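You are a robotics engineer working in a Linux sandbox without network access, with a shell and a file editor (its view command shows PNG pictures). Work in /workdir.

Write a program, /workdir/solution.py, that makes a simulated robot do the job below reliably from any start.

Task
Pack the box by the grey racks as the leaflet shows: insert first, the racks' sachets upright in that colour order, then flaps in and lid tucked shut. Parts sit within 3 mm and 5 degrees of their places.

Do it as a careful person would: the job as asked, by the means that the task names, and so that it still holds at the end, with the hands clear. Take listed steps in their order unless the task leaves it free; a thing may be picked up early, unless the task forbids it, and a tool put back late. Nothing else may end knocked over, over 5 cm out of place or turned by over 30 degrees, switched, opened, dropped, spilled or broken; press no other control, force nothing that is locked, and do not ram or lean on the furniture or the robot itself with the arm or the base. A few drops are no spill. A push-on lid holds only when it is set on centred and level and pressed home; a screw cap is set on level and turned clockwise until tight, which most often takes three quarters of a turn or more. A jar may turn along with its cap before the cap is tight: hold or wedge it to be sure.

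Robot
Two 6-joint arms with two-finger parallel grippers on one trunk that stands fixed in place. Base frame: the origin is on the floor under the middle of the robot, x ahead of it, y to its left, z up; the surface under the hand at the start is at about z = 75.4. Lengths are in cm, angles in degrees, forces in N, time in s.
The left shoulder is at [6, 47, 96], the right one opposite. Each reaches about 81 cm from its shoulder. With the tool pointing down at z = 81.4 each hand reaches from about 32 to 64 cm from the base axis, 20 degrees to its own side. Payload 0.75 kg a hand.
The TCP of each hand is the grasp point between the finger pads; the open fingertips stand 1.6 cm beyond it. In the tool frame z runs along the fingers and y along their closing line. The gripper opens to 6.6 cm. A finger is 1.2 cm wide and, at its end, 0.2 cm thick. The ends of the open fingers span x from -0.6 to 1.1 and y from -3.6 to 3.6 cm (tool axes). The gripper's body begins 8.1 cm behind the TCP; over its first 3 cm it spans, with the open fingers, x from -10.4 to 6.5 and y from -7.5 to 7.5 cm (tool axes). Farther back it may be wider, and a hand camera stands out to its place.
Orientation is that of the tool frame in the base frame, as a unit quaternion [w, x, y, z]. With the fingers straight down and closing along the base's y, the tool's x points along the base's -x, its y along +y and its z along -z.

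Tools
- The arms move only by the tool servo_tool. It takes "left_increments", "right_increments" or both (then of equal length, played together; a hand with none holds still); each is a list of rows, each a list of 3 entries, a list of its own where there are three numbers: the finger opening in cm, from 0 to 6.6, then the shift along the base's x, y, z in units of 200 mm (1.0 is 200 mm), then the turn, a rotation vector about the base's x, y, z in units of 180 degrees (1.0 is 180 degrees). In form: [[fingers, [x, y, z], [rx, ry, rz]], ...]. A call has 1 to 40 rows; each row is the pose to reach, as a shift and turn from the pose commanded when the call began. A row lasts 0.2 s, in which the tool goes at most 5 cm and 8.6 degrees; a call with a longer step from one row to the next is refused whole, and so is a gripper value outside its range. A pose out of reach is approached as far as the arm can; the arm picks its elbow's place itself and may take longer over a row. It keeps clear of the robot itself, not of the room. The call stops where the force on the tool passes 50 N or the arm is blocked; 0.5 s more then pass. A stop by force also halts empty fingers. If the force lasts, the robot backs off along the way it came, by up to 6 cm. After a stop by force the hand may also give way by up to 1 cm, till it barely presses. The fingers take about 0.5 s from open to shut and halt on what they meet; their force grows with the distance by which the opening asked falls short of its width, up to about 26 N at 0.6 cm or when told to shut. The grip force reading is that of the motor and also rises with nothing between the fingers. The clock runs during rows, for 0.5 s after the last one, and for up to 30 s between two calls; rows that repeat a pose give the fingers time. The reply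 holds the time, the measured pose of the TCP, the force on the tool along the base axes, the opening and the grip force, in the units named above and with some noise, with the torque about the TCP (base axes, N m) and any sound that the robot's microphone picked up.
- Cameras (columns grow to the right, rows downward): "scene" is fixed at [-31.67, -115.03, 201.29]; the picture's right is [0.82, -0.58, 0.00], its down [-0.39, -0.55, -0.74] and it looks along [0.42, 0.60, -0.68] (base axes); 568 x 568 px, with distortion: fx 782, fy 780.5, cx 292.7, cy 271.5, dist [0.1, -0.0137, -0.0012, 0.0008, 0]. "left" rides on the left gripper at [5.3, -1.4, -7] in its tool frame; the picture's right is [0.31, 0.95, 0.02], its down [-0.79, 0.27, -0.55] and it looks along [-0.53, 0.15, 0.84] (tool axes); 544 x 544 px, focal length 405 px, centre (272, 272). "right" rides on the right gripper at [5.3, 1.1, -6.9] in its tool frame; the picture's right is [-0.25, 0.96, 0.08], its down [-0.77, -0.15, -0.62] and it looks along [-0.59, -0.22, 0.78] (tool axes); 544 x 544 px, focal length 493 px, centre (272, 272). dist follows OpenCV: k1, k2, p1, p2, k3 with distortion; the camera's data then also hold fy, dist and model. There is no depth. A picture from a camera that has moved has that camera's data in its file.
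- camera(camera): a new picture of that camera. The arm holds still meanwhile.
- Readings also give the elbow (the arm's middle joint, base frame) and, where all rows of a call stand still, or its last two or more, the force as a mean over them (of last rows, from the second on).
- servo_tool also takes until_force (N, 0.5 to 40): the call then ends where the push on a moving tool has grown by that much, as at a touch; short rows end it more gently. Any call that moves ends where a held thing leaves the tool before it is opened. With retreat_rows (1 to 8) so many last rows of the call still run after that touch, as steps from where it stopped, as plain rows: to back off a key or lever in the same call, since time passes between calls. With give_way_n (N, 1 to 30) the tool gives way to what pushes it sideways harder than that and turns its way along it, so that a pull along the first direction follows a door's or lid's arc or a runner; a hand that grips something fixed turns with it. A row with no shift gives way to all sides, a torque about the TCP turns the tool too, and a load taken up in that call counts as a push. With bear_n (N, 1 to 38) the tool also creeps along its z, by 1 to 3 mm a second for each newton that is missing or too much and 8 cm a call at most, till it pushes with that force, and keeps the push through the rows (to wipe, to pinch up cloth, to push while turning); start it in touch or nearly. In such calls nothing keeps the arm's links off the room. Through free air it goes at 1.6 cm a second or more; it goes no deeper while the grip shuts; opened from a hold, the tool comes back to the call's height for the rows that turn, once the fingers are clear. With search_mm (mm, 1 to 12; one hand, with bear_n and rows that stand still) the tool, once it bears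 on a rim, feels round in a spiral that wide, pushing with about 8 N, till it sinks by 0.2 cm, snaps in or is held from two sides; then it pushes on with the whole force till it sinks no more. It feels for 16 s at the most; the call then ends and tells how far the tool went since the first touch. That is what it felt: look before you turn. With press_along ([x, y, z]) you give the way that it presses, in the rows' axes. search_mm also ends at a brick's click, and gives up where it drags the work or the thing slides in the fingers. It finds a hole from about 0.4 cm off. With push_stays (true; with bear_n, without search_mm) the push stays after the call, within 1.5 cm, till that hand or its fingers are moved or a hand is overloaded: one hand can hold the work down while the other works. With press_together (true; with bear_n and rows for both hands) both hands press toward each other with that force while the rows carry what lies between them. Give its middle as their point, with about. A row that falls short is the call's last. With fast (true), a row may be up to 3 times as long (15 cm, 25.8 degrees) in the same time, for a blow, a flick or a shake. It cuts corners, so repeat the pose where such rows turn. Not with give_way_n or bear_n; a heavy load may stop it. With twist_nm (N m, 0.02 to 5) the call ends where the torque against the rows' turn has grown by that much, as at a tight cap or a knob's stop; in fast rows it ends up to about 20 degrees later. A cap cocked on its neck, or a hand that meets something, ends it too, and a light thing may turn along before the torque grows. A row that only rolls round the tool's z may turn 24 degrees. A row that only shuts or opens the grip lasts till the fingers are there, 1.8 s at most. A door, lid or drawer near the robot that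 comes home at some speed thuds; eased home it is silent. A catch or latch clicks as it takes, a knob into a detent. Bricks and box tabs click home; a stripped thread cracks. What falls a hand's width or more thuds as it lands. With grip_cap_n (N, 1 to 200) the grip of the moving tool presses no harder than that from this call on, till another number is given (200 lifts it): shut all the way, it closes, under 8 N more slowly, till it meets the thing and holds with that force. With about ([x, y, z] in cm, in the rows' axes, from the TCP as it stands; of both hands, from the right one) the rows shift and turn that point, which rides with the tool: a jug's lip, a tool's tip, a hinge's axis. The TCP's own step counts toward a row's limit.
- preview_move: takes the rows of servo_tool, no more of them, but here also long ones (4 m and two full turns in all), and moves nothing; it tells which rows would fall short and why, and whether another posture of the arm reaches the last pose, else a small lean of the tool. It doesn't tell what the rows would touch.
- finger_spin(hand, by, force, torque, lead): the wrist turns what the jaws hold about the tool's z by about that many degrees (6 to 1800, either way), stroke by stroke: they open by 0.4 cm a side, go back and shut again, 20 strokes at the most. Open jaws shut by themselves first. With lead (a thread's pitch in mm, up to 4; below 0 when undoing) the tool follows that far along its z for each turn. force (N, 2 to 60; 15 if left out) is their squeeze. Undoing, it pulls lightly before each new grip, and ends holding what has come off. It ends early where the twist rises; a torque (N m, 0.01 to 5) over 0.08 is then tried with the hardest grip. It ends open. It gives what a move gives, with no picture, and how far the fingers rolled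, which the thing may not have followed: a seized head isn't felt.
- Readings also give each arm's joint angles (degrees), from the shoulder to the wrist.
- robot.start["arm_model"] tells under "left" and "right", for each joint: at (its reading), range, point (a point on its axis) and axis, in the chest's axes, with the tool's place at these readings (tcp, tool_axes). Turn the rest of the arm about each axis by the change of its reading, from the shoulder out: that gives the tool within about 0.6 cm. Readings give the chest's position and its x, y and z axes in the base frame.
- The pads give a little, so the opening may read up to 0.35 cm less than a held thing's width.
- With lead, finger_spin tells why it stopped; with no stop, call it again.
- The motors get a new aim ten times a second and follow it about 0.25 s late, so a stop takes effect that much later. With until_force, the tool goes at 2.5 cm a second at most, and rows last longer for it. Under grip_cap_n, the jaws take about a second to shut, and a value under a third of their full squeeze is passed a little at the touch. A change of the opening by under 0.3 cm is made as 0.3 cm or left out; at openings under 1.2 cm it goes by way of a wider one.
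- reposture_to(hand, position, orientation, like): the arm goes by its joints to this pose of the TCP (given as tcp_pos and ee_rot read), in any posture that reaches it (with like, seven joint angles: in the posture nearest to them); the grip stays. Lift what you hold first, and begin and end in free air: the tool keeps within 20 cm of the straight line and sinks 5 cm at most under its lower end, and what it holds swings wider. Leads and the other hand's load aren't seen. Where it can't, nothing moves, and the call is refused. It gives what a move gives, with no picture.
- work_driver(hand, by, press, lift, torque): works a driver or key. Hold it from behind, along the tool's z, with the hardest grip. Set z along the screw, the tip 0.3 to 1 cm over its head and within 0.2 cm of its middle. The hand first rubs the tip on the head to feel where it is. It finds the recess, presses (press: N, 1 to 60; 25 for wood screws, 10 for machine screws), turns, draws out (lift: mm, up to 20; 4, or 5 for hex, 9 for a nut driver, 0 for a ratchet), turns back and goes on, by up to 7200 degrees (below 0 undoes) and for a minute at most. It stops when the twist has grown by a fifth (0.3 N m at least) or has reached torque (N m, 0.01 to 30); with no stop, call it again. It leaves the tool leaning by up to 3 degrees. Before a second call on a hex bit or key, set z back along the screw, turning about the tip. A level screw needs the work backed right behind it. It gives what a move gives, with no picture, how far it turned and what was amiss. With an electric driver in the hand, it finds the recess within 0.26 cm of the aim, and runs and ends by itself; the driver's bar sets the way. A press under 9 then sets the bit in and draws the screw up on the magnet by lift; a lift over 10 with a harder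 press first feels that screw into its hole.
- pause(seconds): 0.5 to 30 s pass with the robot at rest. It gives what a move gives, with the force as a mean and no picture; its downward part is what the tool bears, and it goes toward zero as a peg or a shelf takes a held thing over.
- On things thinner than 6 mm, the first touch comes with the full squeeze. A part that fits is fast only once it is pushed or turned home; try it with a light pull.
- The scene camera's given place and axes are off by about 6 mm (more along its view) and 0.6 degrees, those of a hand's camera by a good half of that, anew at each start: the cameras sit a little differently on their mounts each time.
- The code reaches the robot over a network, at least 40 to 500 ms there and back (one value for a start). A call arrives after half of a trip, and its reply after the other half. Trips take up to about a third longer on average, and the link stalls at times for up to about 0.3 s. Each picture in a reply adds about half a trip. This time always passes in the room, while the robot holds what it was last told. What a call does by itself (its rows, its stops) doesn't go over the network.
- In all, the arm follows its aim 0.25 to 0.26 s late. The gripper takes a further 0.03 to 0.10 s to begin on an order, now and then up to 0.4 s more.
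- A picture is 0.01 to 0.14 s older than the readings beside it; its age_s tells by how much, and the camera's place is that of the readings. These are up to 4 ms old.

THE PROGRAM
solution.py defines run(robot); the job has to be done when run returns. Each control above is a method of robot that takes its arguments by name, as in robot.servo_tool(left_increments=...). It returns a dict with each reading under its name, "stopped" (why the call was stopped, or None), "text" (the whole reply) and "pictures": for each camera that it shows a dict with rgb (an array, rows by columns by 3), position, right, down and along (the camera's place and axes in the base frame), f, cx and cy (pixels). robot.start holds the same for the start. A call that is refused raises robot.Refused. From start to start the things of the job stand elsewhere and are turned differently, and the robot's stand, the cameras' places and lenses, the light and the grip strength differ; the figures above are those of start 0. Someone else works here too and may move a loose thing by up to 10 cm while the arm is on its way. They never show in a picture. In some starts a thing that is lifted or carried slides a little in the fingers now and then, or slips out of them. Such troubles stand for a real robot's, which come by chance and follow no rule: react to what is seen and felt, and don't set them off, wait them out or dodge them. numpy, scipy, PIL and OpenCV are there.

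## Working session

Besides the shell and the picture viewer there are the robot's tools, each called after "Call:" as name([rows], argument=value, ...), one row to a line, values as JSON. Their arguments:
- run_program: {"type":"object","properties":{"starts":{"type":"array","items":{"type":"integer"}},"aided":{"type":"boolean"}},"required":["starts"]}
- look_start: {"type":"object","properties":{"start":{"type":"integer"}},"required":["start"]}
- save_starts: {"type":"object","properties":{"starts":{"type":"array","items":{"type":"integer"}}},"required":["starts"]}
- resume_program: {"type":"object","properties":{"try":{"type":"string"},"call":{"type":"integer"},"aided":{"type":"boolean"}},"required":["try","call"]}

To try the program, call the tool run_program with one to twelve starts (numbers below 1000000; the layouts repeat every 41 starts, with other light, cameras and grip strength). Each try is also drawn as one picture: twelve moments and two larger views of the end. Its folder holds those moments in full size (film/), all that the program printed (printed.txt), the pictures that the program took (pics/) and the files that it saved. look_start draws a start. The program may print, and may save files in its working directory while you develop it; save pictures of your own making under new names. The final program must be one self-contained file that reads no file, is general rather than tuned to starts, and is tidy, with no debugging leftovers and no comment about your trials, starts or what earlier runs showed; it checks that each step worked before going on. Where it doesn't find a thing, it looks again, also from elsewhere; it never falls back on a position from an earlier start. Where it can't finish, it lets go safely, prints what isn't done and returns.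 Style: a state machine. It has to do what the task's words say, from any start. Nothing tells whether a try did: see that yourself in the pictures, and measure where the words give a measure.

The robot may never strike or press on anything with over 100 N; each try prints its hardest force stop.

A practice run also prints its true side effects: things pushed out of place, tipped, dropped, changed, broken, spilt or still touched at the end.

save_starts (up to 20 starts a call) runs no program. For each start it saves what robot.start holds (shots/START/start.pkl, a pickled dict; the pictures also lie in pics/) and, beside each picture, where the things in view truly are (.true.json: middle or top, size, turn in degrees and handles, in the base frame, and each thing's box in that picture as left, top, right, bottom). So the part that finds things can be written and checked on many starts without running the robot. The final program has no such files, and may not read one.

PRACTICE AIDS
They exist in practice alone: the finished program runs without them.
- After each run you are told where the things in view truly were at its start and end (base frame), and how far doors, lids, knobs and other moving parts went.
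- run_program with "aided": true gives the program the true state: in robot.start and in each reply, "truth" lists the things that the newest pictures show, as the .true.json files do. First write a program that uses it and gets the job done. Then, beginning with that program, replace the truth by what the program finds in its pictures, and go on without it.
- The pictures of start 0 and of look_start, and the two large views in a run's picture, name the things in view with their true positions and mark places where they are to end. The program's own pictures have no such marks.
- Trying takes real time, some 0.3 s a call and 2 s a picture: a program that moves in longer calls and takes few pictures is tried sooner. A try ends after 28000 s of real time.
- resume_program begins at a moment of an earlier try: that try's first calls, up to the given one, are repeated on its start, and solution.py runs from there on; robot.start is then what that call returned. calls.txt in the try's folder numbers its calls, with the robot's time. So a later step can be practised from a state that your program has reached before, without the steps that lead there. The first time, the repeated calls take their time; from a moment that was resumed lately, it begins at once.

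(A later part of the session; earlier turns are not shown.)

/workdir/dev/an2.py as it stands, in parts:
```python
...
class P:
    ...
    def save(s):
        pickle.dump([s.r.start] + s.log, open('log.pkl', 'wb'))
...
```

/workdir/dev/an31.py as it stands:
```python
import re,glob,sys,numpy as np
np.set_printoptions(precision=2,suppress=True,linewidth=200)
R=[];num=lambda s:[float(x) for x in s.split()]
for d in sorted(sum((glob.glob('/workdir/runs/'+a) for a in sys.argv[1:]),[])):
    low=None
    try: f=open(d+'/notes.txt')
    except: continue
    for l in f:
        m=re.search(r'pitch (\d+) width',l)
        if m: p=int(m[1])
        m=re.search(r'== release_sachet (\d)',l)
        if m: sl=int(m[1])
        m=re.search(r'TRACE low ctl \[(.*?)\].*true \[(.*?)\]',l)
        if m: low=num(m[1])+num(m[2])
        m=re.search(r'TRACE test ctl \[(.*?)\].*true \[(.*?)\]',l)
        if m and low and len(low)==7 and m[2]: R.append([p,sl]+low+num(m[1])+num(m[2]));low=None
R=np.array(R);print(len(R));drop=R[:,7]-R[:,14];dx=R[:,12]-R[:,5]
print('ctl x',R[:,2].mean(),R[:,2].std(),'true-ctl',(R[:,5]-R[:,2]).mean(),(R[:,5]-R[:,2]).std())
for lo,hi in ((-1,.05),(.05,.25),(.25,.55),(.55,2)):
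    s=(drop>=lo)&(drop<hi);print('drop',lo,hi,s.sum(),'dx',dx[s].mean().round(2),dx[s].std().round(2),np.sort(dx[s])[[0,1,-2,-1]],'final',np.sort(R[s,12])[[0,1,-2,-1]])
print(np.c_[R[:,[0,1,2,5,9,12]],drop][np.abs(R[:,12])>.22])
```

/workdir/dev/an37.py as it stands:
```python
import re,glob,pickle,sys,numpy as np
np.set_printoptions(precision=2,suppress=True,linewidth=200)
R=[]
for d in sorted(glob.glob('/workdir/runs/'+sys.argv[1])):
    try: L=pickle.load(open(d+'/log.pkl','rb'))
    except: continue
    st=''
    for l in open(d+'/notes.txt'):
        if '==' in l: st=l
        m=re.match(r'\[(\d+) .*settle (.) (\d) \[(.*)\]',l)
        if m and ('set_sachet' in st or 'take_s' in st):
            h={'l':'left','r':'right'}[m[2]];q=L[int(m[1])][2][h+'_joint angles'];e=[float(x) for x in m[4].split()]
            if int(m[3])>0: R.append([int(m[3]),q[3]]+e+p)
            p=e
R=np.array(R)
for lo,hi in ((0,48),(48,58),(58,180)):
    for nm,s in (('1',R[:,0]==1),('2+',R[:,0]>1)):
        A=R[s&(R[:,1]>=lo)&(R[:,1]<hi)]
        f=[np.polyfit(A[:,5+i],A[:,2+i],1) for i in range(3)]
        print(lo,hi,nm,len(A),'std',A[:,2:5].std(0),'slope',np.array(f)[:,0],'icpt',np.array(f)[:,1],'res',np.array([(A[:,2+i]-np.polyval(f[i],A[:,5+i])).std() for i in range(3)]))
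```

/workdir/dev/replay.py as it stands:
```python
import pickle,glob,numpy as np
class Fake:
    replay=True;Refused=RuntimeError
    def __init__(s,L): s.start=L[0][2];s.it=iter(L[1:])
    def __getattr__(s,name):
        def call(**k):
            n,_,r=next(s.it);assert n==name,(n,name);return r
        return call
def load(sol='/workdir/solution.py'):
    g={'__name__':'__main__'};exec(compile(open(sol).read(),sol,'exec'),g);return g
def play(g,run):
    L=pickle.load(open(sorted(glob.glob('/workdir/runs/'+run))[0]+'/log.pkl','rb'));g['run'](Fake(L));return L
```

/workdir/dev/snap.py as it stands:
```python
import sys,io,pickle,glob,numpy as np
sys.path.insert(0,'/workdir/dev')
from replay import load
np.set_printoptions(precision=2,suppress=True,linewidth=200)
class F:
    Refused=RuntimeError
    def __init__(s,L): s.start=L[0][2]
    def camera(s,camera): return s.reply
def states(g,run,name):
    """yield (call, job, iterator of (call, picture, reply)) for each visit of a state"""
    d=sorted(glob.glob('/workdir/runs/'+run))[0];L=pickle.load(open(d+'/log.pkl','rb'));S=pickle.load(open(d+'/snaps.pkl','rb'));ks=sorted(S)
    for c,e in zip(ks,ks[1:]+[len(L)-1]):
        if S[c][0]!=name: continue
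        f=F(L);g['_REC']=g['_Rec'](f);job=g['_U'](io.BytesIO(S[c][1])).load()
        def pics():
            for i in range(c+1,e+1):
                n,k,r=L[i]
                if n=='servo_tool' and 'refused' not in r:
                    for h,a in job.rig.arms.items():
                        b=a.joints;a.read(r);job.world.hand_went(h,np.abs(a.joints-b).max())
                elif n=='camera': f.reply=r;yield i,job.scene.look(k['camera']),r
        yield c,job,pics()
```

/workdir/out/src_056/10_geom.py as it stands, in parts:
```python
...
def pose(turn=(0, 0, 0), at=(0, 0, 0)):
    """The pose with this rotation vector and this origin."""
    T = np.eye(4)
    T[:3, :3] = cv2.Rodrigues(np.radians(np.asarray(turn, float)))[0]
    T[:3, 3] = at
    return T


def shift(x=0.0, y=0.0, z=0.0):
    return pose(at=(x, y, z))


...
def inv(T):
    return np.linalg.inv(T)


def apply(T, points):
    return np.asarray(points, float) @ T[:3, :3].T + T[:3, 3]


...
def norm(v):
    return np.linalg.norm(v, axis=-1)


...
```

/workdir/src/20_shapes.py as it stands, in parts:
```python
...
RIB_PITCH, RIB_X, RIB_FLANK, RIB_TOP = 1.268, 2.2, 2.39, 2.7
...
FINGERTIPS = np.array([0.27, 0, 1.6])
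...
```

Call:
run_program(starts=[138,86,94,95,96,77], aided=true)

```text
start 138: the program ran to its end; ended at 929 s after 527 calls; force stops 0; side effects: none; picture: runs/059_start138/film.png
truly, at the start (base frame, cm): variety box middle [49.1, -6.8, 78.9], turned -112.0 degrees; slotted insert middle [54.3, 10.8, 77.0], turned -83.0 degrees; orange sachet middle [42.7, -30.5, 79.3]; orange sachet middle [39.1, 11.9, 79.3]; lemon sachet middle [42.8, 3.4, 79.3]; lemon sachet middle [42.3, -33.5, 79.3]; apple sachet middle [40.4, 9.1, 79.3]; apple sachet middle [41.4, -39.6, 79.3]; berry sachet middle [41.7, 6.3, 79.3]; berry sachet middle [37.8, 14.6, 79.3]; grape sachet middle [44.1, -26.0, 79.3]; grape sachet middle [42.4, -36.6, 79.3]; variety box right dust flap middle [46.5, -13.8, 83.3], turned to 118.0 degrees (shut 0.0, open 150.0); variety box tuck flap middle [57.6, -10.2, 92.4], turned to 62.0 degrees (shut 10.0, open 80.0); variety box lid middle [55.9, -9.5, 86.9], turned to 115.0 degrees (shut 0.0, open 115.0); variety box left dust flap middle [52.1, 0.1, 83.3], turned to 118.0 degrees (shut 0.0, open 150.0)
truly, at the end (base frame, cm): variety box middle [42.9, -7.4, 78.9], turned -75.0 degrees; slotted insert middle [42.9, -7.5, 77.1], turned -75.0 degrees; orange sachet middle [41.7, -3.3, 78.9]; orange sachet middle [41.2, -2.3, 78.9]; lemon sachet middle [41.9, -4.4, 78.9]; lemon sachet middle [42.3, -5.6, 78.9]; apple sachet middle [42.7, -6.9, 78.9]; apple sachet middle [43.0, -8.2, 78.9]; berry sachet middle [43.6, -10.5, 78.9]; berry sachet middle [43.2, -9.3, 78.9]; grape sachet middle [44.1, -11.7, 78.9]; grape sachet middle [44.3, -13.1, 78.9]; variety box left dust flap middle [41.6, -1.7, 82.9], turned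 to 35.9 degrees (shut 0.0, open 150.0); variety box right dust flap middle [44.7, -13.1, 82.8], turned to 35.1 degrees (shut 0.0, open 150.0); variety box lid middle [50.0, -5.5, 86.9], turned to 116.4 degrees (shut 0.0, open 115.0); variety box tuck flap middle [52.0, -5.0, 92.3], turned to 62.0 degrees (shut 10.0, open 80.0)
truly, parts that move: variety box right dust flap turns from 0 (shut) to 150 (open) degrees: 118 at the start, -0 to 118.8 on the way, 35.1 at the end; variety box tuck flap turns from 10 (shut) to 80 (open) degrees: 62 at the start, 62 to 62 on the way, 62 at the end; variety box lid turns from 0 (shut) to 115 (open) degrees: 115 at the start, 115 to 116.4 on the way, 116.4 at the end; variety box left dust flap turns from 0 (shut) to 150 (open) degrees: 118 at the start, -0 to 118 on the way, 35.9 at the end
Not done: the lid isn't tucked shut.

start 86: the program ran to its end; ended at 418 s after 251 calls; force stops 0; side effects: none; picture: runs/059_start86/film.png
truly, at the start (base frame, cm): variety box middle [51.4, 3.2, 77.8], turned -66.0 degrees; slotted insert middle [61.7, 22.5, 75.9], turned -82.0 degrees; orange sachet middle [45.3, 19.4, 78.3]; orange sachet middle [46.3, -14.4, 78.3]; lemon sachet middle [49.4, 27.4, 78.3]; lemon sachet middle [48.7, -19.9, 78.3]; apple sachet middle [44.0, 16.7, 78.3]; apple sachet middle [49.9, -22.6, 78.3]; berry sachet middle [46.7, 22.0, 78.3]; berry sachet middle [45.1, -11.6, 78.3]; grape sachet middle [47.8, 24.9, 78.3]; grape sachet middle [47.5, -17.1, 78.3]; sachet rack middle [47.5, -17.1, 76.0], turned -67.0 degrees; variety box left dust flap middle [48.6, 10.0, 82.1], turned to 118.0 degrees (shut 0.0, open 150.0); variety box right dust flap middle [54.6,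 -3.4, 82.1], turned to 118.0 degrees (shut 0.0, open 150.0); variety box tuck flap middle [59.6, 6.9, 91.0], turned to 62.0 degrees (shut 10.0, open 80.0)
truly, at the end (base frame, cm): variety box middle [47.4, 3.5, 77.8], turned -80.0 degrees; slotted insert middle [47.5, 3.7, 76.1], turned -80.0 degrees; orange sachet middle [37.7, 12.5, 74.9]; orange sachet middle [46.3, -14.4, 78.3]; lemon sachet middle [49.4, 27.4, 78.3]; lemon sachet middle [48.7, -19.9, 78.3]; apple sachet middle [44.0, 16.7, 78.3]; apple sachet middle [49.9, -22.6, 78.3]; berry sachet middle [46.7, 22.0, 78.3]; berry sachet middle [45.1, -11.6, 78.3]; grape sachet middle [47.8, 24.9, 78.3]; grape sachet middle [47.5, -17.1, 78.3]; sachet rack middle [46.7, 22.0, 76.0], turned -117.0 degrees; variety box left dust flap middle [46.3, 11.1, 81.9], turned to 135.3 degrees (shut 0.0, open 150.0); variety box tuck flap middle [56.3, 5.1, 91.0], turned to 62.0 degrees (shut 10.0, open 80.0); variety box lid middle [54.5, 4.8, 85.7], turned to 115.3 degrees (shut 0.0, open 115.0)
truly, parts that move: variety box left dust flap turns from 0 (shut) to 150 (open) degrees: 118 at the start, 118 to 135.3 on the way, 135.3 at the end; variety box right dust flap turns from 0 (shut) to 150 (open) degrees: 118 at the start, 118 to 118 on the way, 118 at the end; variety box tuck flap turns from 10 (shut) to 80 (open) degrees: 62 at the start, 62 to 62 on the way, 62 at the end; variety box lid turns from 0 (shut) to 115 (open) degrees: 115 at the start, 115 to 115.3 on the way, 115.3 at the end
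retake_sachet: the fingers missed a orange sachet
retake_sachet: the fingers missed a orange sachet
seek_sachet: a orange sachet is neither in its slot nor in its rack
seek_sachet: a orange sachet is neither in its slot nor in its rack
seek_sachet: a orange sachet is neither in its slot nor in its rack
seek_sachet: a orange sachet is neither in its slot nor in its rack
seek_sachet: a orange sachet is neither in its slot nor in its rack
Not done: 10 of 10 sachets aren't packed; the lid isn't tucked shut.

start 94: the program ran to its end; ended at 789 s after 445 calls; force stops 0; side effects: vb sachet6 on the floor; picture: runs/059_start94/film.png
truly, at the start (base frame, cm): variety box middle [50.3, 9.6, 78.5], turned -97.0 degrees; slotted insert middle [55.7, 30.1, 76.6], turned -70.0 degrees; orange sachet middle [40.4, 30.7, 78.9]; orange sachet middle [44.3, -12.6, 78.9]; lemon sachet middle [43.6, -3.3, 78.9]; lemon sachet middle [39.9, 27.7, 78.9]; apple sachet middle [41.6, 36.5, 78.9]; apple sachet middle [45.8, -0.7, 78.9]; berry sachet middle [45.2, -6.6, 78.9]; berry sachet middle [44.4, -9.6, 78.9]; grape sachet middle [42.2, 39.4, 78.9]; grape sachet middle [41.0, 33.6, 78.9]; variety box right dust flap middle [49.7, 2.4, 82.7], turned to 118.0 degrees (shut 0.0, open 150.0); sachet rack middle [45.2, -6.6, 76.7], turned -99.0 degrees; variety box left dust flap middle [51.4, 16.8, 82.7], turned to 118.0 degrees (shut 0.0, open 150.0); leaflet middle [59.5, -18.7, 89.0], turned -89.0 degrees
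truly, at the end (base frame, cm): variety box middle [40.5, 11.4, 78.4], turned -68.0 degrees; slotted insert middle [40.5, 11.3, 76.8], turned -68.0 degrees; orange sachet middle [38.4, 16.4, 78.5]; orange sachet middle [38.8, 15.1, 78.5]; lemon sachet middle [40.0, 12.9, 78.5]; lemon sachet middle [39.3, 14.1, 78.5]; apple sachet middle [40.3, 11.9, 78.5]; apple sachet middle [40.9, 10.7, 78.5]; berry sachet middle [30.4, 27.8, 0.6]; berry sachet middle [44.4, -9.6, 78.9]; grape sachet middle [41.0, 33.6, 78.9]; sachet rack middle [41.0, 33.6, 76.7], turned -101.0 degrees; variety box right dust flap middle [43.5, 4.6, 82.7], turned to 124.2 degrees (shut 0.0, open 150.0); sachet rack middle [45.2, -6.6, 76.7], turned -99.0 degrees; variety box left dust flap middle [38.1, 18.2, 82.7], turned to 118.0 degrees (shut 0.0, open 150.0); variety box tuck flap middle [48.9, 14.7, 91.6], turned to 62.0 degrees (shut 10.0, open 80.0)
truly, parts that move: variety box right dust flap turns from 0 (shut) to 150 (open) degrees: 118 at the start, 118 to 150 on the way, 124.2 at the end; variety box left dust flap turns from 0 (shut) to 150 (open) degrees: 118 at the start, 118 to 118 on the way, 118 at the end; variety box tuck flap turns from 10 (shut) to 80 (open) degrees: 62 at the start, 62 to 62 on the way, 62 at the end; variety box lid turns from 0 (shut) to 115 (open) degrees: 115 at the start, 115 to 115.2 on the way, 115.2 at the end; rear open box tuck flap turns from 10 (shut) to 80 (open) degrees: 62 at the start, 62 to 62 on the way, 62 at the end
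take_sachet: the right hand was stopped: stopped in row 3 (right hand): the held thing left the tool; the commanded pose is now the measured one
take_sachet: the fingers missed a red sachet
take_sachet: a red sachet isn't where it was
take_sachet: a red sachet isn't where it was
take_sachet: a red sachet isn't where it was
take_sachet: a red sachet isn't where it was
Not done: 4 of 10 sachets aren't packed; the lid isn't tucked shut.

start 95: the program ran to its end; ended at 926 s after 553 calls; force stops 0; side effects: none; picture: runs/059_start95/film.png
truly, at the start (base frame, cm): variety box middle [53.5, 7.3, 78.2], turned -118.0 degrees; slotted insert middle [57.5, 27.1, 76.3], turned 82.0 degrees; orange sachet middle [43.8, 28.1, 78.6]; orange sachet middle [41.8, -8.0, 78.6]; lemon sachet middle [44.6, 34.0, 78.6]; lemon sachet middle [42.4, -14.0, 78.6]; apple sachet middle [44.2, 31.0, 78.6]; apple sachet middle [42.1, -11.0, 78.6]; berry sachet middle [42.6, -17.0, 78.6]; berry sachet middle [43.4, 25.1, 78.6]; grape sachet middle [40.5, -3.5, 78.6]; grape sachet middle [43.1, 22.1, 78.6]; variety box right dust flap middle [50.3, 0.7, 82.5], turned to 118.0 degrees (shut 0.0, open 150.0); sachet rack middle [42.1, -11.0, 76.4], turned -85.0 degrees; sachet rack middle [43.8, 28.1, 76.4], turned -97.0 degrees; variety box tuck flap middle [61.5, 3.0, 91.4], turned to 62.0 degrees (shut 10.0, open 80.0)
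truly, at the end (base frame, cm): variety box middle [44.2, 6.6, 78.2], turned -69.0 degrees; orange sachet middle [42.2, 11.9, 78.2]; orange sachet middle [42.8, 10.8, 78.2]; lemon sachet middle [43.0, 9.4, 78.2]; lemon sachet middle [43.2, 8.2, 78.2]; apple sachet middle [44.0, 7.1, 78.2]; apple sachet middle [44.1, 5.8, 78.2]; berry sachet middle [46.2, 0.9, 82.1]; berry sachet middle [44.8, 5.0, 78.2]; grape sachet middle [40.5, -3.5, 78.6]; grape sachet middle [43.1, 22.1, 78.6]; sachet rack middle [42.1, -11.0, 76.4], turned -85.0 degrees; variety box right dust flap middle [47.1, -0.1, 82.5], turned to 118.4 degrees (shut 0.0, open 150.0); leaflet middle [61.4, -24.7, 89.4], turned -84.0 degrees; variety box lid middle [50.9, 9.2, 86.1], turned to 115.5 degrees (shut 0.0, open 115.0); sachet rack middle [43.8, 28.1, 76.4], turned -97.0 degrees
truly, parts that move: variety box right dust flap turns from 0 (shut) to 150 (open) degrees: 118 at the start, 118 to 118.4 on the way, 118.4 at the end; variety box tuck flap turns from 10 (shut) to 80 (open) degrees: 62 at the start, 62 to 62 on the way, 62 at the end; variety box left dust flap turns from 0 (shut) to 150 (open) degrees: 118 at the start, 118 to 118 on the way, 118 at the end; variety box lid turns from 0 (shut) to 115 (open) degrees: 115 at the start, 115 to 115.5 on the way, 115.5 at the end
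take_insert: the insert isn't under the hand
retake_sachet: the fingers missed a orange sachet
retake_sachet: the fingers missed a orange sachet
retake_sachet: the fingers missed a red sachet
seek_sachet: a red sachet is neither in its slot nor in its rack
seek_sachet: a red sachet is neither in its slot nor in its rack
seek_sachet: a red sachet is neither in its slot nor in its rack
seek_sachet: a red sachet is neither in its slot nor in its rack
seek_sachet: a red sachet is neither in its slot nor in its rack
seek_sachet: a red sachet is neither in its slot nor in its rack
Not done: 3 of 10 sachets aren't packed; the lid isn't tucked shut.

start 96: the program ran to its end; ended at 971 s after 579 calls; force stops 0; side effects: none; picture: runs/059_start96/film.png
truly, at the start (base frame, cm): variety box middle [38.1, -1.4, 78.5], turned 5.0 degrees; slotted insert middle [48.4, 14.6, 76.6], turned -86.0 degrees; orange sachet middle [32.0, -28.1, 79.0]; orange sachet middle [31.9, 12.5, 79.0]; lemon sachet middle [31.8, -22.1, 79.0]; lemon sachet middle [34.2, 18.1, 79.0]; apple sachet middle [31.7, -19.0, 79.0]; apple sachet middle [31.9, -25.1, 79.0]; berry sachet middle [36.7, 23.7, 79.0]; berry sachet middle [31.6, -16.0, 79.0]; grape sachet middle [33.7, 15.0, 79.0]; grape sachet middle [35.5, 20.9, 79.0]; variety box tuck flap middle [37.4, 7.7, 91.9], turned to 62.0 degrees (shut 10.0, open 80.0); variety box lid middle [37.6, 5.8, 86.5], turned to 115.0 degrees (shut 0.0, open 115.0); leaflet middle [48.8, -33.1, 89.1], turned -88.0 degrees; variety box left dust flap middle [30.7, -1.7, 82.9], turned to 118.0 degrees (shut 0.0, open 150.0)
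truly, at the end (base frame, cm): variety box middle [32.1, -0.7, 78.5], turned -92.0 degrees; slotted insert middle [32.2, -0.8, 76.8], turned -92.0 degrees; orange sachet middle [32.0, 3.8, 78.5]; orange sachet middle [32.0, 5.0, 78.5]; lemon sachet middle [31.9, 1.2, 78.5]; lemon sachet middle [31.9, 2.3, 78.6]; apple sachet middle [31.8, -0.6, 78.4]; apple sachet middle [31.8, -1.6, 78.5]; berry sachet middle [31.8, -2.5, 78.5]; berry sachet middle [31.8, -3.6, 78.4]; grape sachet middle [31.6, -6.3, 78.5]; grape sachet middle [31.7, -5.2, 78.6]; leaflet middle [48.8, -33.1, 89.1], turned -88.0 degrees; sachet rack middle [31.8, -22.1, 76.7], turned -88.0 degrees; sachet rack middle [34.3, 18.1, 76.7], turned -113.0 degrees; variety box left dust flap middle [32.5, 4.9, 81.8], turned to 1.1 degrees (shut 0.0, open 150.0)
truly, parts that move: variety box tuck flap turns from 10 (shut) to 80 (open) degrees: 62 at the start, -0.4 to 66.7 on the way, 9.5 at the end; variety box lid turns from 0 (shut) to 115 (open) degrees: 115 at the start, -0 to 115.4 on the way, 0.6 at the end; variety box left dust flap turns from 0 (shut) to 150 (open) degrees: 118 at the start, -0 to 118 on the way, 1.1 at the end; variety box right dust flap turns from 0 (shut) to 150 (open) degrees: 118 at the start, -0 to 123.6 on the way, 1.1 at the end
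retake_sachet: the fingers missed a orange sachet
The box is packed and shut.

start 77: the program ran to its end; ended at 277 s after 179 calls; force stops 0; side effects: vb insert is still touched; picture: runs/059_start77/film.png
truly, at the start (base frame, cm): variety box middle [51.7, -0.7, 77.8], turned -80.0 degrees; slotted insert middle [56.7, 21.8, 75.8], turned -84.0 degrees; orange sachet middle [49.6, -15.9, 78.2]; orange sachet middle [48.0, -18.9, 78.2]; lemon sachet middle [45.1, 15.0, 78.2]; lemon sachet middle [45.4, 11.8, 78.2]; apple sachet middle [43.1, 25.9, 78.2]; apple sachet middle [44.7, 18.1, 78.2]; berry sachet middle [47.3, -28.4, 78.2]; berry sachet middle [47.5, -25.2, 78.2]; grape sachet middle [44.4, 21.3, 78.2]; grape sachet middle [48.1, -22.1, 78.2]; variety box left dust flap middle [50.6, 7.0, 82.3], turned to 118.0 degrees (shut 0.0, open 150.0); variety box right dust flap middle [53.3, -8.2, 82.3], turned to 117.4 degrees (shut 0.0, open 150.0); sachet rack middle [47.8, -22.1, 75.9], turned -94.0 degrees; sachet rack middle [44.7, 18.1, 75.9], turned -84.0 degrees
truly, at the end (base frame, cm): variety box middle [44.0, 2.8, 77.7], turned -85.0 degrees; slotted insert middle [32.5, 3.1, 95.0], turned -102.0 degrees; orange sachet middle [49.6, -15.9, 78.2]; orange sachet middle [48.0, -18.9, 78.2]; lemon sachet middle [45.1, 15.0, 78.2]; lemon sachet middle [45.4, 11.8, 78.2]; apple sachet middle [43.1, 25.9, 78.2]; apple sachet middle [44.7, 18.1, 78.2]; berry sachet middle [47.3, -28.4, 78.2]; berry sachet middle [47.5, -25.2, 78.2]; grape sachet middle [44.4, 21.3, 78.2]; grape sachet middle [48.1, -22.1, 78.2]; variety box left dust flap middle [43.6, 10.5, 82.2], turned to 118.2 degrees (shut 0.0, open 150.0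); variety box right dust flap middle [44.9, -4.8, 82.2], turned to 117.5 degrees (shut 0.0, open 150.0); variety box tuck flap middle [53.5, 3.7, 91.6], turned to 62.0 degrees (shut 10.0, open 80.0); variety box lid middle [51.6, 3.5, 86.0], turned to 115.6 degrees (shut 0.0, open 115.0)
truly, parts that move: variety box left dust flap turns from 0 (shut) to 150 (open) degrees: 118 at the start, 118 to 118.2 on the way, 118.2 at the end; variety box right dust flap turns from 0 (shut) to 150 (open) degrees: 117.4 at the start, 117.4 to 117.5 on the way, 117.5 at the end; variety box tuck flap turns from 10 (shut) to 80 (open) degrees: 62 at the start, 62 to 62 on the way, 62 at the end; variety box lid turns from 0 (shut) to 115 (open) degrees: 115 at the start, 115 to 116 on the way, 115.6 at the end
check_insert: the box can't be seen
recover: the box can't be seen
recover: the box can't be seen
recover: the box can't be seen
recover: the box can't be seen
recover: the box can't be seen
recover: the box can't be seen
Not done: the insert isn't in the box; 10 of 10 sachets aren't packed; the lid isn't tucked shut.
```

```bash
cd /workdir && for r in runs/059*; do cp out/sol_059.py $r/solution.py; done; cat > dev/nt.sh <<'E'
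# nt.sh run from to [grep-v pattern]
awk -v a=$2 -v b=$3 '{c=substr($1,2)+0} c>=a&&c<=b' runs/$1/notes.txt | grep -v "${4:-measure\|ribs}" | sed 's/np.float64//g; s/\([0-9]\.[0-9][0-9]\)[0-9]*/\1/g; s/  */ /g; s/ [0-9]*s\]//; s/\[ /[/g' | cut -c1-170
E
grep -h "retake_sachet" runs/059_start86/notes.txt | head -3; sh dev/nt.sh 059_start86 100 150
```

```text
[115 185s] == retake_sachet 0 left
[132 217s] == retake_sachet 0 left
[100 settle l 0 [-0.17 -0.17 0.43]
[101 held 0.57 0.81 [0.05 -0.04 -0.1 3.09 0.93 6.91]
[101 HANG [0. -0.04 0.08] bot [-0.12 0. ] top [0.13 -0.29]
[103 held 0.81 0.86 [0.08 0.08 -0.06 0.17 -0.58 -0.23]
[103 HANG [-0.09 -0.14 0.15] bot [-0.24 -0.08] top [0.03 -0.36]
[103 == set_sachet 0 left
[105 settle l 0 [-0.04 0.12 -0.12]
[105 HANG [-0.1 -0.14 0.15] bot [-0.05] top [0.17 -0.39]
[106 settle l 0 [0.06 0.02 0.09]
[106 TRACE low ctl [0.06 -0.22 0.91] roll -1 true [-0.05 -0.13 4.21 nan] prev [0 0] [47.5, 3.2, 77.8] -80.00 0
[106 == release_sachet 0 left
[109 TRACE test ctl [-0.09 -0.14 1.98] roll -2 true [-0.23 -0.1 3.21 nan] prev [0 0] [47.4, 3.3, 77.8] -80.00 0
[110 == check_sachet 0 left
[115 ENDS [(-0.49), (-0.27)]
[115 TOP 0 [-0.38 -0.24] q [0.49 0.22] true [-0.23 -0.1 3.21 nan] ins [0.16 0.1 ]
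[115 == retake_sachet 0 left
[118 settle l 0 [0.09 -0.02 0.26]
[119 settle l 0 [0.15 0. 0.04]
[120 pitch 20 width 0.00
[121 TROUBLE the fingers missed a orange sachet
[121 == recover 0 left
[127 == place_box 0 left
[127 == check_sachet 0 left
[132 search box 0.63
[132 ENDS [(-0.34)]
[132 TOP 0 [-0.35 0.11] q [0.44 0.37] true [-0.24 0. 3.21 nan] ins [0.15 -0.07]
[132 == retake_sachet 0 left
[135 settle l 0 [-0. 0.05 0.24]
[136 settle l 0 [0.06 -0.01 0.07]
[137 pitch 20 width 0.00
[138 TROUBLE the fingers missed a orange sachet
[138 == recover 0 left
[144 == place_box 0 left
[144 == check_sachet 0 left
[149 search box 0.68
[149 ENDS [None]
[149 TOP 0 [0. 0.53] q [0.04 0. ] true [nan nan nan nan] ins [0.1 -0.23]
[149 == seek_sachet 0 left
[150 TEXT heard: thud
```

```bash
cd /workdir && cat > dev/calls.py <<'E'
# calls.py run from to hand thing
import pickle,sys,numpy as np
np.set_printoptions(precision=2,suppress=True,linewidth=200)
run,a,b,h,n=sys.argv[1:6];L=pickle.load(open('/workdir/runs/%s/log.pkl'%run,'rb'))
for i in range(int(a),int(b)+1):
    m,k,r=L[i]
    if m!='servo_tool' or h+'_increments' not in k: continue
    p=np.array(r[h+'_tcp_pos']);T=[t for t in r.get('truth',[]) if n in t['name']];t=min(T,key=lambda t:np.linalg.norm(p-t['centre'])) if T else {}
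    print(i,len(k[h+'_increments']),'o',round(k[h+'_increments'][-1][0],2),p,'w',r[h+'_gripper_width'],'G',r[h+'_grip_force'],t.get('centre'),t.get('tilt'),r.get('heard') or '',(r['stopped'] or '')[:20])
E
python3 dev/calls.py 059_start86 118 123 left orange; python3 dev/calls.py 059_start86 135 142 left orange; for s in 95 96 138 94; do grep -A6 "== retake" runs/059_start$s/notes.txt | grep "width" ; done; grep -h "pitch .* width" runs/059*/notes.txt | awk '{print $4,$6}' | sort | uniq -c | awk '{printf "%s:%s(%s) ",$2,$3,$1}'
```

```text
118 2 o 0.9 [45.89  7.7  83.88] w 0.83 G 0.1 [46.2, 8.8, 77.8] None  
119 3 o 0.9 [45.93  7.71 82.02] w 0.83 G 0.1 [46.2, 8.8, 77.8] None  
120 3 o 0.0 [45.92  7.76 81.84] w 0.0 G 30.2 [46.1, 8.8, 77.8] None  
121 3 o 0.9 [45.84  7.79 81.8 ] w 0.98 G 0.0 [46.2, 8.8, 77.9] None  
122 10 o 0.9 [45.94  7.67 91.11] w 1.0 G 0.0 [46.2, 8.9, 77.8] None  
135 2 o 0.9 [45.73  8.08 83.87] w 1.0 G 0.1 [46.2, 8.9, 77.8] None  
136 3 o 0.9 [45.79  8.   82.1 ] w 1.0 G 0.2 [46.2, 8.9, 77.8] None  
137 3 o 0.0 [45.8   8.08 82.02] w 0.0 G 21.2 [46.2, 9.0, 77.8] None  
138 3 o 0.9 [45.77  8.09 81.94] w 0.0 G 0.1 [46.2, 9.0, 77.8] None  
139 10 o 0.9 [46.1   7.74 90.94] w 0.0 G 0.0 [46.4, 8.7, 86.6] None  
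142 7 o 6.6 [37.33  2.47 98.12] w 0.0 G 0.1 [36.5, 3.2, 94.0] None  
[184 302s]   pitch 45 width 0.00
[414 694s]   pitch 30 width 0.00
[152 251s]   pitch 20 width 0.23
[179 291s]   pitch 20 width 0.00
[293 473s]   pitch 20 width 0.07
[447 708s]   pitch 25 width 0.07
[259 405s]   pitch 35 width 0.21
[216 386s]   pitch 45 width 0.07
20:0.00(3) 20:0.07(1) 20:0.09(2) 20:0.18(4) 20:0.20(1) 20:0.21(4) 20:0.22(2) 20:0.23(5) 20:0.24(1) 20:0.25(3) 25:0.07(1) 25:0.15(1) 25:0.25(1) 30:0.00(1) 30:0.09(1) 30:0.18(1) 30:0.21(1) 35:0.09(1) 35:0.20(1) 35:0.21(1) 35:0.22(1) 40:0.00(1) 40:0.06(2) 40:0.23(1) 40:0.26(1) 45:0.00(2) 45:0.07(1) 45:0.18(1) 45:0.23(1) 55:0.18(1) 
```

```bash
cd /workdir && cat > dev/an39.py <<'E'
import re,glob,sys,numpy as np
np.set_printoptions(precision=2,suppress=True,linewidth=200)
R=[]
for d in sorted(glob.glob('/workdir/runs/'+sys.argv[1])):
    for l in open(d+'/notes.txt'):
        if '== check_sachet' in l: h=l.split()[-1]
        if 'ENDS' in l: e=[np.nan if x is None else x for x in eval(l.split('ENDS')[1])]+[np.nan]
        m=re.search(r'\[(\d+) .*TOP (\d) .*true \[(.*?)\]',l)
        if m: t=[float(x) for x in m[3].split()];R.append([int(d.split('start')[1]),int(m[1]),int(m[2]),h=='left',e[0],e[1],t[0],t[2]])
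R=np.array(R);R=R[R[:,7]<3.6]
for l in (1,0):
    A=R[R[:,3]==l];E=A[:,4:6]-A[:,6:7];print('left' if l else 'right',len(A),'valid',(~np.isnan(E)).sum(0),'mean',np.nanmean(E,0),'std',np.nanstd(E,0),'avg std',np.nanstd(np.nanmean(E,1)),'true',A[:,6].mean(),A[:,6].std())
print(R[(np.abs(R[:,6])>.2)|(np.nanmax(np.abs(R[:,4:6]),1)>.24)])
E
python3 dev/an39.py '059*' 2>/dev/null
```

```text
left 21 valid [19 16] mean [-0.04  0.03] std [0.08 0.05] avg std 0.06988319624714517 true -0.0838095238095238 0.13361195378786786
right 23 valid [19 15] mean [-0.   -0.05] std [0.14 0.05] avg std 0.09542768626878247 true -0.10304347826086958 0.1802759908924356
[[138.   251.     4.     1.    -0.36  -0.29  -0.34   3.28]
 [ 86.   115.     0.     1.    -0.49  -0.27  -0.23   3.21]
 [ 86.   132.     0.     1.    -0.35    nan  -0.24   3.21]
 [ 94.   146.     1.     0.    -0.2     nan  -0.23   3.21]
 [ 94.   211.     3.     0.    -0.24  -0.39  -0.3    3.21]
 [ 95.   177.     1.     0.    -0.27    nan  -0.34   3.21]
 [ 95.   196.     1.     0.    -0.28    nan  -0.3    3.21]
 [ 95.   220.     1.     0.      nan    nan   0.34   3.21]
 [ 95.   281.     3.     0.    -0.12  -0.23  -0.21   3.21]
 [ 95.   344.     5.     0.    -0.14  -0.32  -0.33   3.21]
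 [ 95.   408.     7.     0.    -0.27  -0.4   -0.44   3.21]
 [ 96.   146.     1.     0.    -0.28    nan  -0.1    3.35]
 [ 96.   173.     1.     0.    -0.34    nan  -0.2    3.35]
 [ 96.   288.     4.     0.    -0.37  -0.17  -0.11   3.35]
 [ 96.   440.     8.     1.    -0.3     nan  -0.12   3.35]
 [ 96.   499.     9.     1.      nan    nan   0.3    3.25]]
```

```bash
cd /workdir && cat > dev/an40.py <<'E'
from snap import *
import re
g=load();globals().update({k:v for k,v in g.items() if not k.startswith('__')})
R=[]
for d in sorted(sum((glob.glob('/workdir/runs/'+a) for a in sys.argv[1:]),[])):
    try: L=pickle.load(open(d+'/log.pkl','rb'));S=pickle.load(open(d+'/snaps.pkl','rb'))
    except: continue
    g['_REC']=g['_Rec'](F(L))
    for c in sorted(S):
        if S[c][0]!='release_sachet' or c+4>=len(L): continue
        job=g['_U'](io.BytesIO(S[c][1])).load();tip=apply(inv(job.grip),FINGERTIPS);P=[];h=job.hand
        b=[t for t in L[c][2]['truth'] if t['name']=='variety box']
        if not b: continue
        b=b[0];k=b['size'][0]/14;B=pose((0,0,b['yaw']+90),b['centre'])@shift(z=-3.3*k);y=(4.5-job.sachet.slot)*RIB_PITCH*k
        for i in range(c,c+5):
            T=[t for t in L[i][2].get('truth',[]) if t['name'].endswith('sachet')]
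            if not T: break
            cs=min((apply(inv(B),t['corners']+[t['centre']]) for t in T),key=lambda a:norm(a[4]-[0,y,3.7]));lo=cs[:4][np.argsort(cs[:4,2])];lo=np.r_[lo[:2][np.argsort(lo[:2,0])],lo[2:][np.argsort(lo[2:,0])]]
            P.append([cs[:,0].mean(),cs[:,2].mean(),np.degrees((lo[1,2]-lo[0,2]+lo[3,2]-lo[2,2])/18.4),*apply(inv(B),L[i][2][h+'_tcp_pos'])[[0,2]],cs[4,1]-y])
        P=np.array(P)
        if len(P)<5 or abs(P[4,1]-3.3*k)>.15 or abs(P[:,5]).max()>.6: continue
        G=inv(job.grip);R.append([int(d.split('/')[-1][:3]),int(d.split('start')[1]),job.sachet.slot,job.pitch,tip[0],tip[2],np.degrees(G[0,1]),np.degrees(G[2,1]),P[0,1]-P[4,1],P[0,2],P[0,0],*np.diff(P[:,0]),*np.diff(P[:4,3]),P[1,1]-P[4,1],P[4,0]])
R=np.array(R);np.save('/workdir/out/rel.npy',R);print(len(R))
print('run st slot pitch tipx tipz yaw roll drop tilt x0 dx_open dx_rise dx_shut dx_up hand_open hand_rise hand_shut z_after_open final');print(R.mean(0));print(R.std(0))
print(R[np.abs(R[:,-1]-R[:,10])>.14])
E
cd dev; python3 an40.py '05[3-69]*' | sed 's/  */ /g; s/\. / /g'
```

```text
75
run st slot pitch tipx tipz yaw roll drop tilt x0 dx_open dx_rise dx_shut dx_up hand_open hand_rise hand_shut z_after_open final
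[ 55.84 102.2 3.25 26.87 -0.11 -1.15 2.3 -2.16 0.21 -1.12 -0.02 -0.03 0 0 -0 -0 0.04 0.01 -0.01 -0.05]
[ 2.03 20.72 2.76 9.96 0.15 0.14 4.53 2.46 0.52 5.09 0.11 0.08 0.01 0 0.03 0.05 0.09 0.06 0.1 0.15]
[[ 53 85 0 20 -0.16 -1.22 -1.29 -5.29 0.3 0 0.12 -0.22 0.01 0 0 0.04 -0.1 0.02 0 -0.09]
 [ 54 86 1 45 0.27 -0.7 -2.79 2.16 -0 -1.25 -0.08 -0.08 0 0.03 -0.27 -0.1 -0.18 0.11 0 -0.39]
 [ 55 82 9 25 -0.05 -1.28 6 -0.73 0.18 -7.47 0.14 -0.2 0.04 -0 0 0.01 -0.07 0 0 -0.02]
 [ 55 86 2 40 -0.44 -1.27 0.99 -4.81 0.16 2.49 0.02 -0.15 0 0 0 0.01 0.08 -0.02 0 -0.13]
 [ 56 135 0 20 -0.23 -1.27 6.78 -0.93 1.48 -6.23 0.04 0.17 -0.01 0 0 -0.08 -0.05 -0.04 0 0.2 ]
 [ 56 135 3 45 0.17 -1.21 3.2 3.41 0.64 -0.62 0.06 -0.14 -0.01 0 0 0 -0.09 0.06 0.24 -0.1 ]
 [ 56 135 9 20 -0.19 -1.12 8.71 -3.7 0.38 -6.54 -0.09 -0.26 0 0 0 0.01 -0.07 -0.06 0 -0.35]
 [ 59 138 0 25 -0.05 -1.11 9 -3.05 0.94 0 0.07 -0.23 0 0 0 0.03 -0.04 -0.03 0 -0.16]
 [ 59 138 4 35 0.01 -1.18 9.89 -2.21 -0.08 7.47 -0.17 -0.18 0 0 0 -0.01 0.11 0.02 0 -0.34]
 [ 59 94 1 55 -0.2 -1.13 6.22 -0.86 0.98 0 -0.08 -0.14 0 0 0 -0.11 -0.04 0 0 -0.23]
 [ 59 95 3 40 -0.18 -1.33 7.7 -0.65 0.68 -0.62 -0.11 -0.14 0 0 0 0.01 0.28 0.01 0 -0.26]
 [ 59 95 7 30 -0.33 -1.3 6.16 -3.76 0.02 6.23 -0.29 -0.14 0 0 0 0.01 0.14 0.03 0 -0.43]]
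```

```bash
cd /workdir && python3 dev/an31.py '059*' | sed 's/  */ /g'; python3 - <<'E'
import numpy as np
np.set_printoptions(precision=2,suppress=True,linewidth=200)
R=np.load('/workdir/out/rel.npy');N='run st slot pitch tipx tipz yaw roll drop tilt x0'.split()
print({n:round(np.corrcoef(R[:,i],R[:,11])[0,1],2) for i,n in enumerate(N)})
for lo,hi in ((-20,-2),(-2,2),(2,5),(5,20)):
    s=(R[:,6]>=lo)&(R[:,6]<hi);print(lo,hi,s.sum(),R[s][:,[3,4,5,7,8,10,11]].mean(0),R[s][:,[10,11]].std(0))
E
python3 dev/an37.py '059*' | cut -c1-100
```

```text
40
ctl x -0.0075000000000000015 0.05712923944881465 true-ctl -0.03375 0.07388123916123768
drop -1 0.05 8 dx 0.01 0.06 [-0.09 -0.05 0.1 0.1 ] final [-0.1 -0.1 -0.04 0.05]
drop 0.05 0.25 15 dx -0.02 0.08 [-0.14 -0.1 0.1 0.1 ] final [-0.2 -0.17 0.11 0.15]
drop 0.25 0.55 8 dx -0.09 0.07 [-0.18 -0.18 0. 0. ] final [-0.44 -0.34 0.1 0.11]
drop 0.55 2 9 dx -0.12 0.1 [-0.19 -0.19 0. 0.1 ] final [-0.34 -0.3 0.03 0.3 ]
[[35. 4. -0.04 -0.16 0.02 -0.34 0.4 ]
 [20. 0. 0.06 -0.05 -0.09 -0.23 1. ]
 [55. 1. -0.06 -0.04 -0.2 -0.23 0.9 ]
 [45. 3. -0.09 -0.12 -0.3 -0.3 0.7 ]
 [45. 1. -0.06 -0.16 0.24 -0.34 1. ]
 [35. 5. -0.08 -0.23 0.13 -0.33 0.3 ]
 [30. 7. -0.04 -0.31 0.09 -0.44 0.5 ]
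 [30. 9. 0.11 0.2 0.12 0.3 1.5 ]]
{'run': np.float64(-0.19), 'st': np.float64(-0.03), 'slot': np.float64(-0.0), 'pitch': np.float64(-0.19), 'tipx': np.float64(-0.07), 'tipz': np.float64(0.01), 'yaw': np.float64(-0.24), 'roll': np.float64(0.0), 'drop': np.float64(0.03), 'tilt': np.float64(-0.18), 'x0': np.float64(0.05)}
-20 -2 15 [28.67  0.   -1.12  0.64  0.08  0.02 -0.01] [0.09 0.05]
-2 2 19 [25.79 -0.22 -1.15 -4.5   0.05 -0.05 -0.03] [0.08 0.07]
2 5 12 [28.75 -0.04 -1.14 -2.6   0.34  0.02 -0.  ] [0.13 0.06]
5 20 29 [25.86 -0.13 -1.17 -1.88  0.33 -0.05 -0.05] [0.12 0.09]
0 48 1 6 std [0.11 0.07 0.17] slope [-0.1   0.16 -1.01] icpt [ 0.02  0.07 -0.03] res [0.11 0.07 0.06
0 48 2+ 2 std [0.11 0.04 0.07] slope [-0.82 -0.69 -0.3 ] icpt [0.12 0.12 0.09] res [0. 0. 0.]
48 58 1 15 std [0.1  0.15 0.19] slope [-0.41  0.31 -0.72] icpt [-0.03 -0.07 -0.  ] res [0.09 0.14 0.
48 58 2+ 16 std [0.11 0.07 0.23] slope [0.12 0.17 0.42] icpt [-0.03 -0.05 -0.02] res [0.11 0.06 0.21
58 180 1 31 std [0.1  0.12 0.16] slope [ 0.37 -0.   -0.37] icpt [0.02 0.02 0.01] res [0.1  0.12 0.14
58 180 2+ 15 std [0.1  0.12 0.15] slope [-0.09  0.39  0.1 ] icpt [-0.   -0.    0.04] res [0.1  0.1  
```

```bash
cd /workdir && python3 dev/calls.py 059_start86 143 152 left orange; python3 dev/calls.py 059_start95 183 190 right orange;python3 dev/calls.py 059_start95 200 218 right orange; python3 dev/calls.py 059_start95 413 424 right berry; python3 dev/calls.py 059_start96 178 186 right orange; grep -n "held thing" runs/059_start94/notes.txt | head -1 | cut -c1-40
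```

```text
144 12 o 6.6 [ 25.66  29.83 105.49] w 0.0 G 0.0 [24.3, 30.1, 101.5] None  
145 12 o 6.6 [42.77  8.15 89.06] w 0.0 G 0.2 [41.2, 8.7, 85.4] None  
147 16 o 6.6 [45.16 12.47 90.72] w 0.0 G 0.1 [44.4, 13.9, 86.8] None  
150 17 o 6.6 [ 34.62  22.04 106.54] w 6.54 G 0.1 [37.7, 12.5, 74.9] None thud 
152 6 o 6.6 [ 37.19  21.38 103.25] w 6.54 G 0.2 [37.7, 12.5, 74.9] None  
183 2 o 0.9 [39.93 12.35 82.1 ] w 0.84 G 0.1 [41.6, 12.6, 78.2] None  
184 3 o 0.0 [39.84 12.41 81.84] w 0.0 G 31.5 [41.6, 12.5, 78.2] None  
185 3 o 0.9 [39.78 12.35 81.77] w 0.99 G 0.2 [41.5, 12.7, 78.2] None  
187 10 o 0.9 [40.13 12.78 91.8 ] w 0.99 G 0.1 [41.6, 12.6, 78.2] None  
188 14 o 6.6 [ 26.52 -17.9  104.94] w 6.61 G 0.1 [41.7, 11.3, 78.2] None  
200 6 o 0.9 [40.09 12.38 83.98] w 0.96 G 0.1 [41.6, 12.6, 78.2] None  
201 5 o 0.9 [39.96 12.49 83.81] w 0.96 G 0.1 [41.6, 12.6, 78.2] None  
202 2 o 0.9 [39.84 12.4  81.79] w 0.96 G 0.2 [41.5, 12.7, 78.2] None  
203 5 o 0.9 [39.81 12.75 82.35] w 0.96 G 0.0 [41.5, 12.7, 78.2] None  
204 5 o 0.9 [39.75 12.41 81.66] w 0.96 G 0.1 [41.5, 12.7, 78.2] None  
205 5 o 0.9 [39.83 12.51 81.63] w 0.96 G 0.0 [41.5, 12.7, 78.2] None  
206 5 o 0.9 [39.7  12.37 81.85] w 0.96 G 0.1 [41.5, 12.7, 78.2] None  
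207 5 o 0.9 [39.69 12.46 82.08] w 0.96 G 0.0 [41.5, 12.7, 78.2] None  
208 3 o 0.0 [39.62 12.44 81.94] w 0.0 G 29.1 [41.5, 12.7, 78.2] None  
209 3 o 0.9 [39.61 12.38 81.72] w 0.99 G 0.1 [41.7, 12.6, 78.2] None  
211 10 o 0.9 [39.85 12.76 91.29] w 0.99 G 0.2 [41.8, 12.4, 78.2] None  
212 14 o 6.6 [ 26.62 -17.96 105.34] w 6.61 G 0.1 [42.4, 11.3, 78.2] None  
216 14 o 6.6 [35.73  8.77 85.44] w 6.61 G 0.0 [41.8, 12.4, 78.2] None  
218 18 o 6.6 [42.21  1.6  87.22] w 6.61 G 0.2 [42.4, 11.3, 78.2] None  
413 3 o 0.9 [43.89  4.67 81.45] w 0.96 G 0.0 [44.8, 4.0, 78.2] None  
414 3 o 0.0 [43.89  4.55 81.29] w 0.0 G 29.0 [44.7, 5.4, 78.2] None  
415 3 o 0.9 [43.88  4.57 81.28] w 0.99 G 0.0 [44.8, 5.1, 78.2] None  
417 11 o 0.9 [44.25  4.93 91.14] w 0.87 G 0.3 [44.9, 3.9, 87.9] None  
418 14 o 6.6 [ 26.75 -17.84 105.2 ] w 6.61 G 0.1 [46.2, 0.9, 82.1] None  
422 12 o 6.6 [39.9   1.74 86.6 ] w 6.61 G 0.2 [46.2, 0.9, 82.1] None  
424 14 o 6.6 [45.4  -2.03 86.9 ] w 6.61 G 0.0 [46.2, 0.9, 82.1] None  
178 5 o 0.9 [31.09  3.95 82.69] w 0.99 G 0.2 [31.9, 4.5, 78.6] None  
179 3 o 0.0 [31.09  3.9  82.52] w 0.0 G 20.2 [32.0, 4.0, 78.6] None  
180 3 o 0.9 [31.04  3.79 82.32] w 0.81 G 0.0 [31.9, 4.0, 78.5] None  
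182 10 o 0.9 [31.12  4.18 91.42] w 0.81 G 0.0 [31.9, 4.0, 78.5] None  
184 8 o 6.6 [23.28 -0.13 98.29] w 6.6 G 0.0 [31.9, 2.8, 78.5] None  
186 12 o 6.6 [ 25.4  -29.98 105.12] w 6.6 G 0.0 [31.9, 2.8, 78.5] None  
287:[316 565s] STOPPED stopped in row 3 
```

```bash
cd /workdir && sh dev/nt.sh 059_start94 305 345 "measure\|ribs\|  sachet\|rack"; python3 dev/calls.py 059_start94 311 345 right berry
```

```text
[305 ENDS [(0.09), (0.10)]
[305 TOP 5 [0.1 -0.32] q [0.48 0.41] true [0.11 -0.09 3.31 -6.96] ins [0.06 -0.08]
[305 == take_sachet 6 right
[308 sight 0.77 [0. 0. 0. 0. -0. 1.]
[310 sight 0.54 [0. 0.08 0. -0. 0. -0. ]
[313 settle r 0 [-0.1 -0.24 -0.06]
[314 pitch 40 width 0.26
[316 == recover 6 right
[323 == place_box 6 right
[323 == check_sachet 6 right
[328 search box 0.43
[328 ENDS [None]
[328 TOP 6 [0. -1.85] q [0. 0.] true [nan nan nan nan] ins [0.1 -0.07]
[328 == seek_sachet 6 right
[334 == take_sachet 6 right
[336 sight 0.59 [-2.48 -0.14 -0. 0. 0. 1. ]
[338 sight 0.72 [-0.6 0.08 0. 0. -0. -0. ]
[340 sight 0.60 [0.01 0.16 0. 0. -0. -5. ]
[343 settle r 0 [-0.14 0.1 0.09]
[344 pitch 40 width 0.00
[345 TROUBLE the fingers missed a red sachet
[345 == recover 6 right
311 10 o 2.0 [44.73 -7.17 85.72] w 2.89 G 0.0 [45.2, -6.6, 78.9] None  
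312 3 o 2.0 [44.58 -7.05 83.92] w 2.07 G 0.1 [45.2, -6.6, 78.9] None  
313 3 o 2.0 [44.54 -7.42 81.99] w 2.07 G 0.0 [45.2, -6.6, 78.9] None  
314 3 o 0.0 [44.51 -7.5  81.63] w 0.26 G 9.0 [45.1, -6.8, 78.9] None  
315 4 o 0.0 [44.49 -7.37 84.45] w 0.22 G 9.1 [45.1, -6.8, 81.7] None  
316 3 o 0.0 [44.41 -7.37 91.68] w 0.0 G 0.2 [44.4, -9.6, 78.9] None  stopped in row 3 (ri
317 3 o 0.0 [44.41 -7.37 91.68] w 0.0 G 0.1 [44.4, -9.6, 78.9] None  
319 2 o 0.0 [44.41 -7.37 91.68] w 0.0 G 0.1 [44.4, -9.6, 78.9] None  
320 10 o 6.6 [ 24.9  -15.34 104.75] w 6.59 G 0.0 [41.1, -5.7, 78.8] None  
324 12 o 6.6 [33.82  5.56 88.99] w 6.59 G 0.1 [41.1, -5.7, 78.8] None  
326 16 o 6.6 [45.27 -0.17 86.86] w 6.59 G 0.0 [41.1, -5.7, 78.8] None  
329 22 o 6.6 [ 33.28  -7.12 107.24] w 6.59 G 0.1 [41.1, -5.7, 78.8] None  
331 7 o 6.6 [ 32.03  -6.89 100.85] w 6.59 G 0.0 [41.1, -5.7, 78.8] None  
333 7 o 6.6 [ 36.71 -13.6   96.42] w 6.59 G 0.1 [44.4, -9.6, 78.9] None  
335 6 o 6.6 [ 39.39 -11.59  91.4 ] w 6.59 G 0.0 [44.4, -9.6, 78.9] None  
337 4 o 6.6 [ 37.71 -11.72  91.83] w 6.59 G 0.0 [44.4, -9.6, 78.9] None  
339 8 o 6.6 [37.2  -6.55 87.72] w 6.59 G 0.0 [41.1, -5.7, 78.8] None  
341 10 o 2.0 [40.47 -5.99 85.76] w 3.0 G 0.2 [41.1, -5.7, 78.8] None  
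342 2 o 2.0 [40.41 -5.69 84.01] w 2.11 G 0.0 [41.1, -5.7, 78.8] None  
343 4 o 2.0 [40.35 -5.6  82.14] w 2.11 G 0.1 [41.1, -5.7, 78.8] None  
344 3 o 0.0 [40.33 -5.59 82.09] w 0.0 G 29.9 [41.0, -5.6, 78.7] None  
345 3 o 0.9 [40.35 -5.62 82.1 ] w 1.0 G 0.0 [40.9, -5.5, 78.8] None  
```

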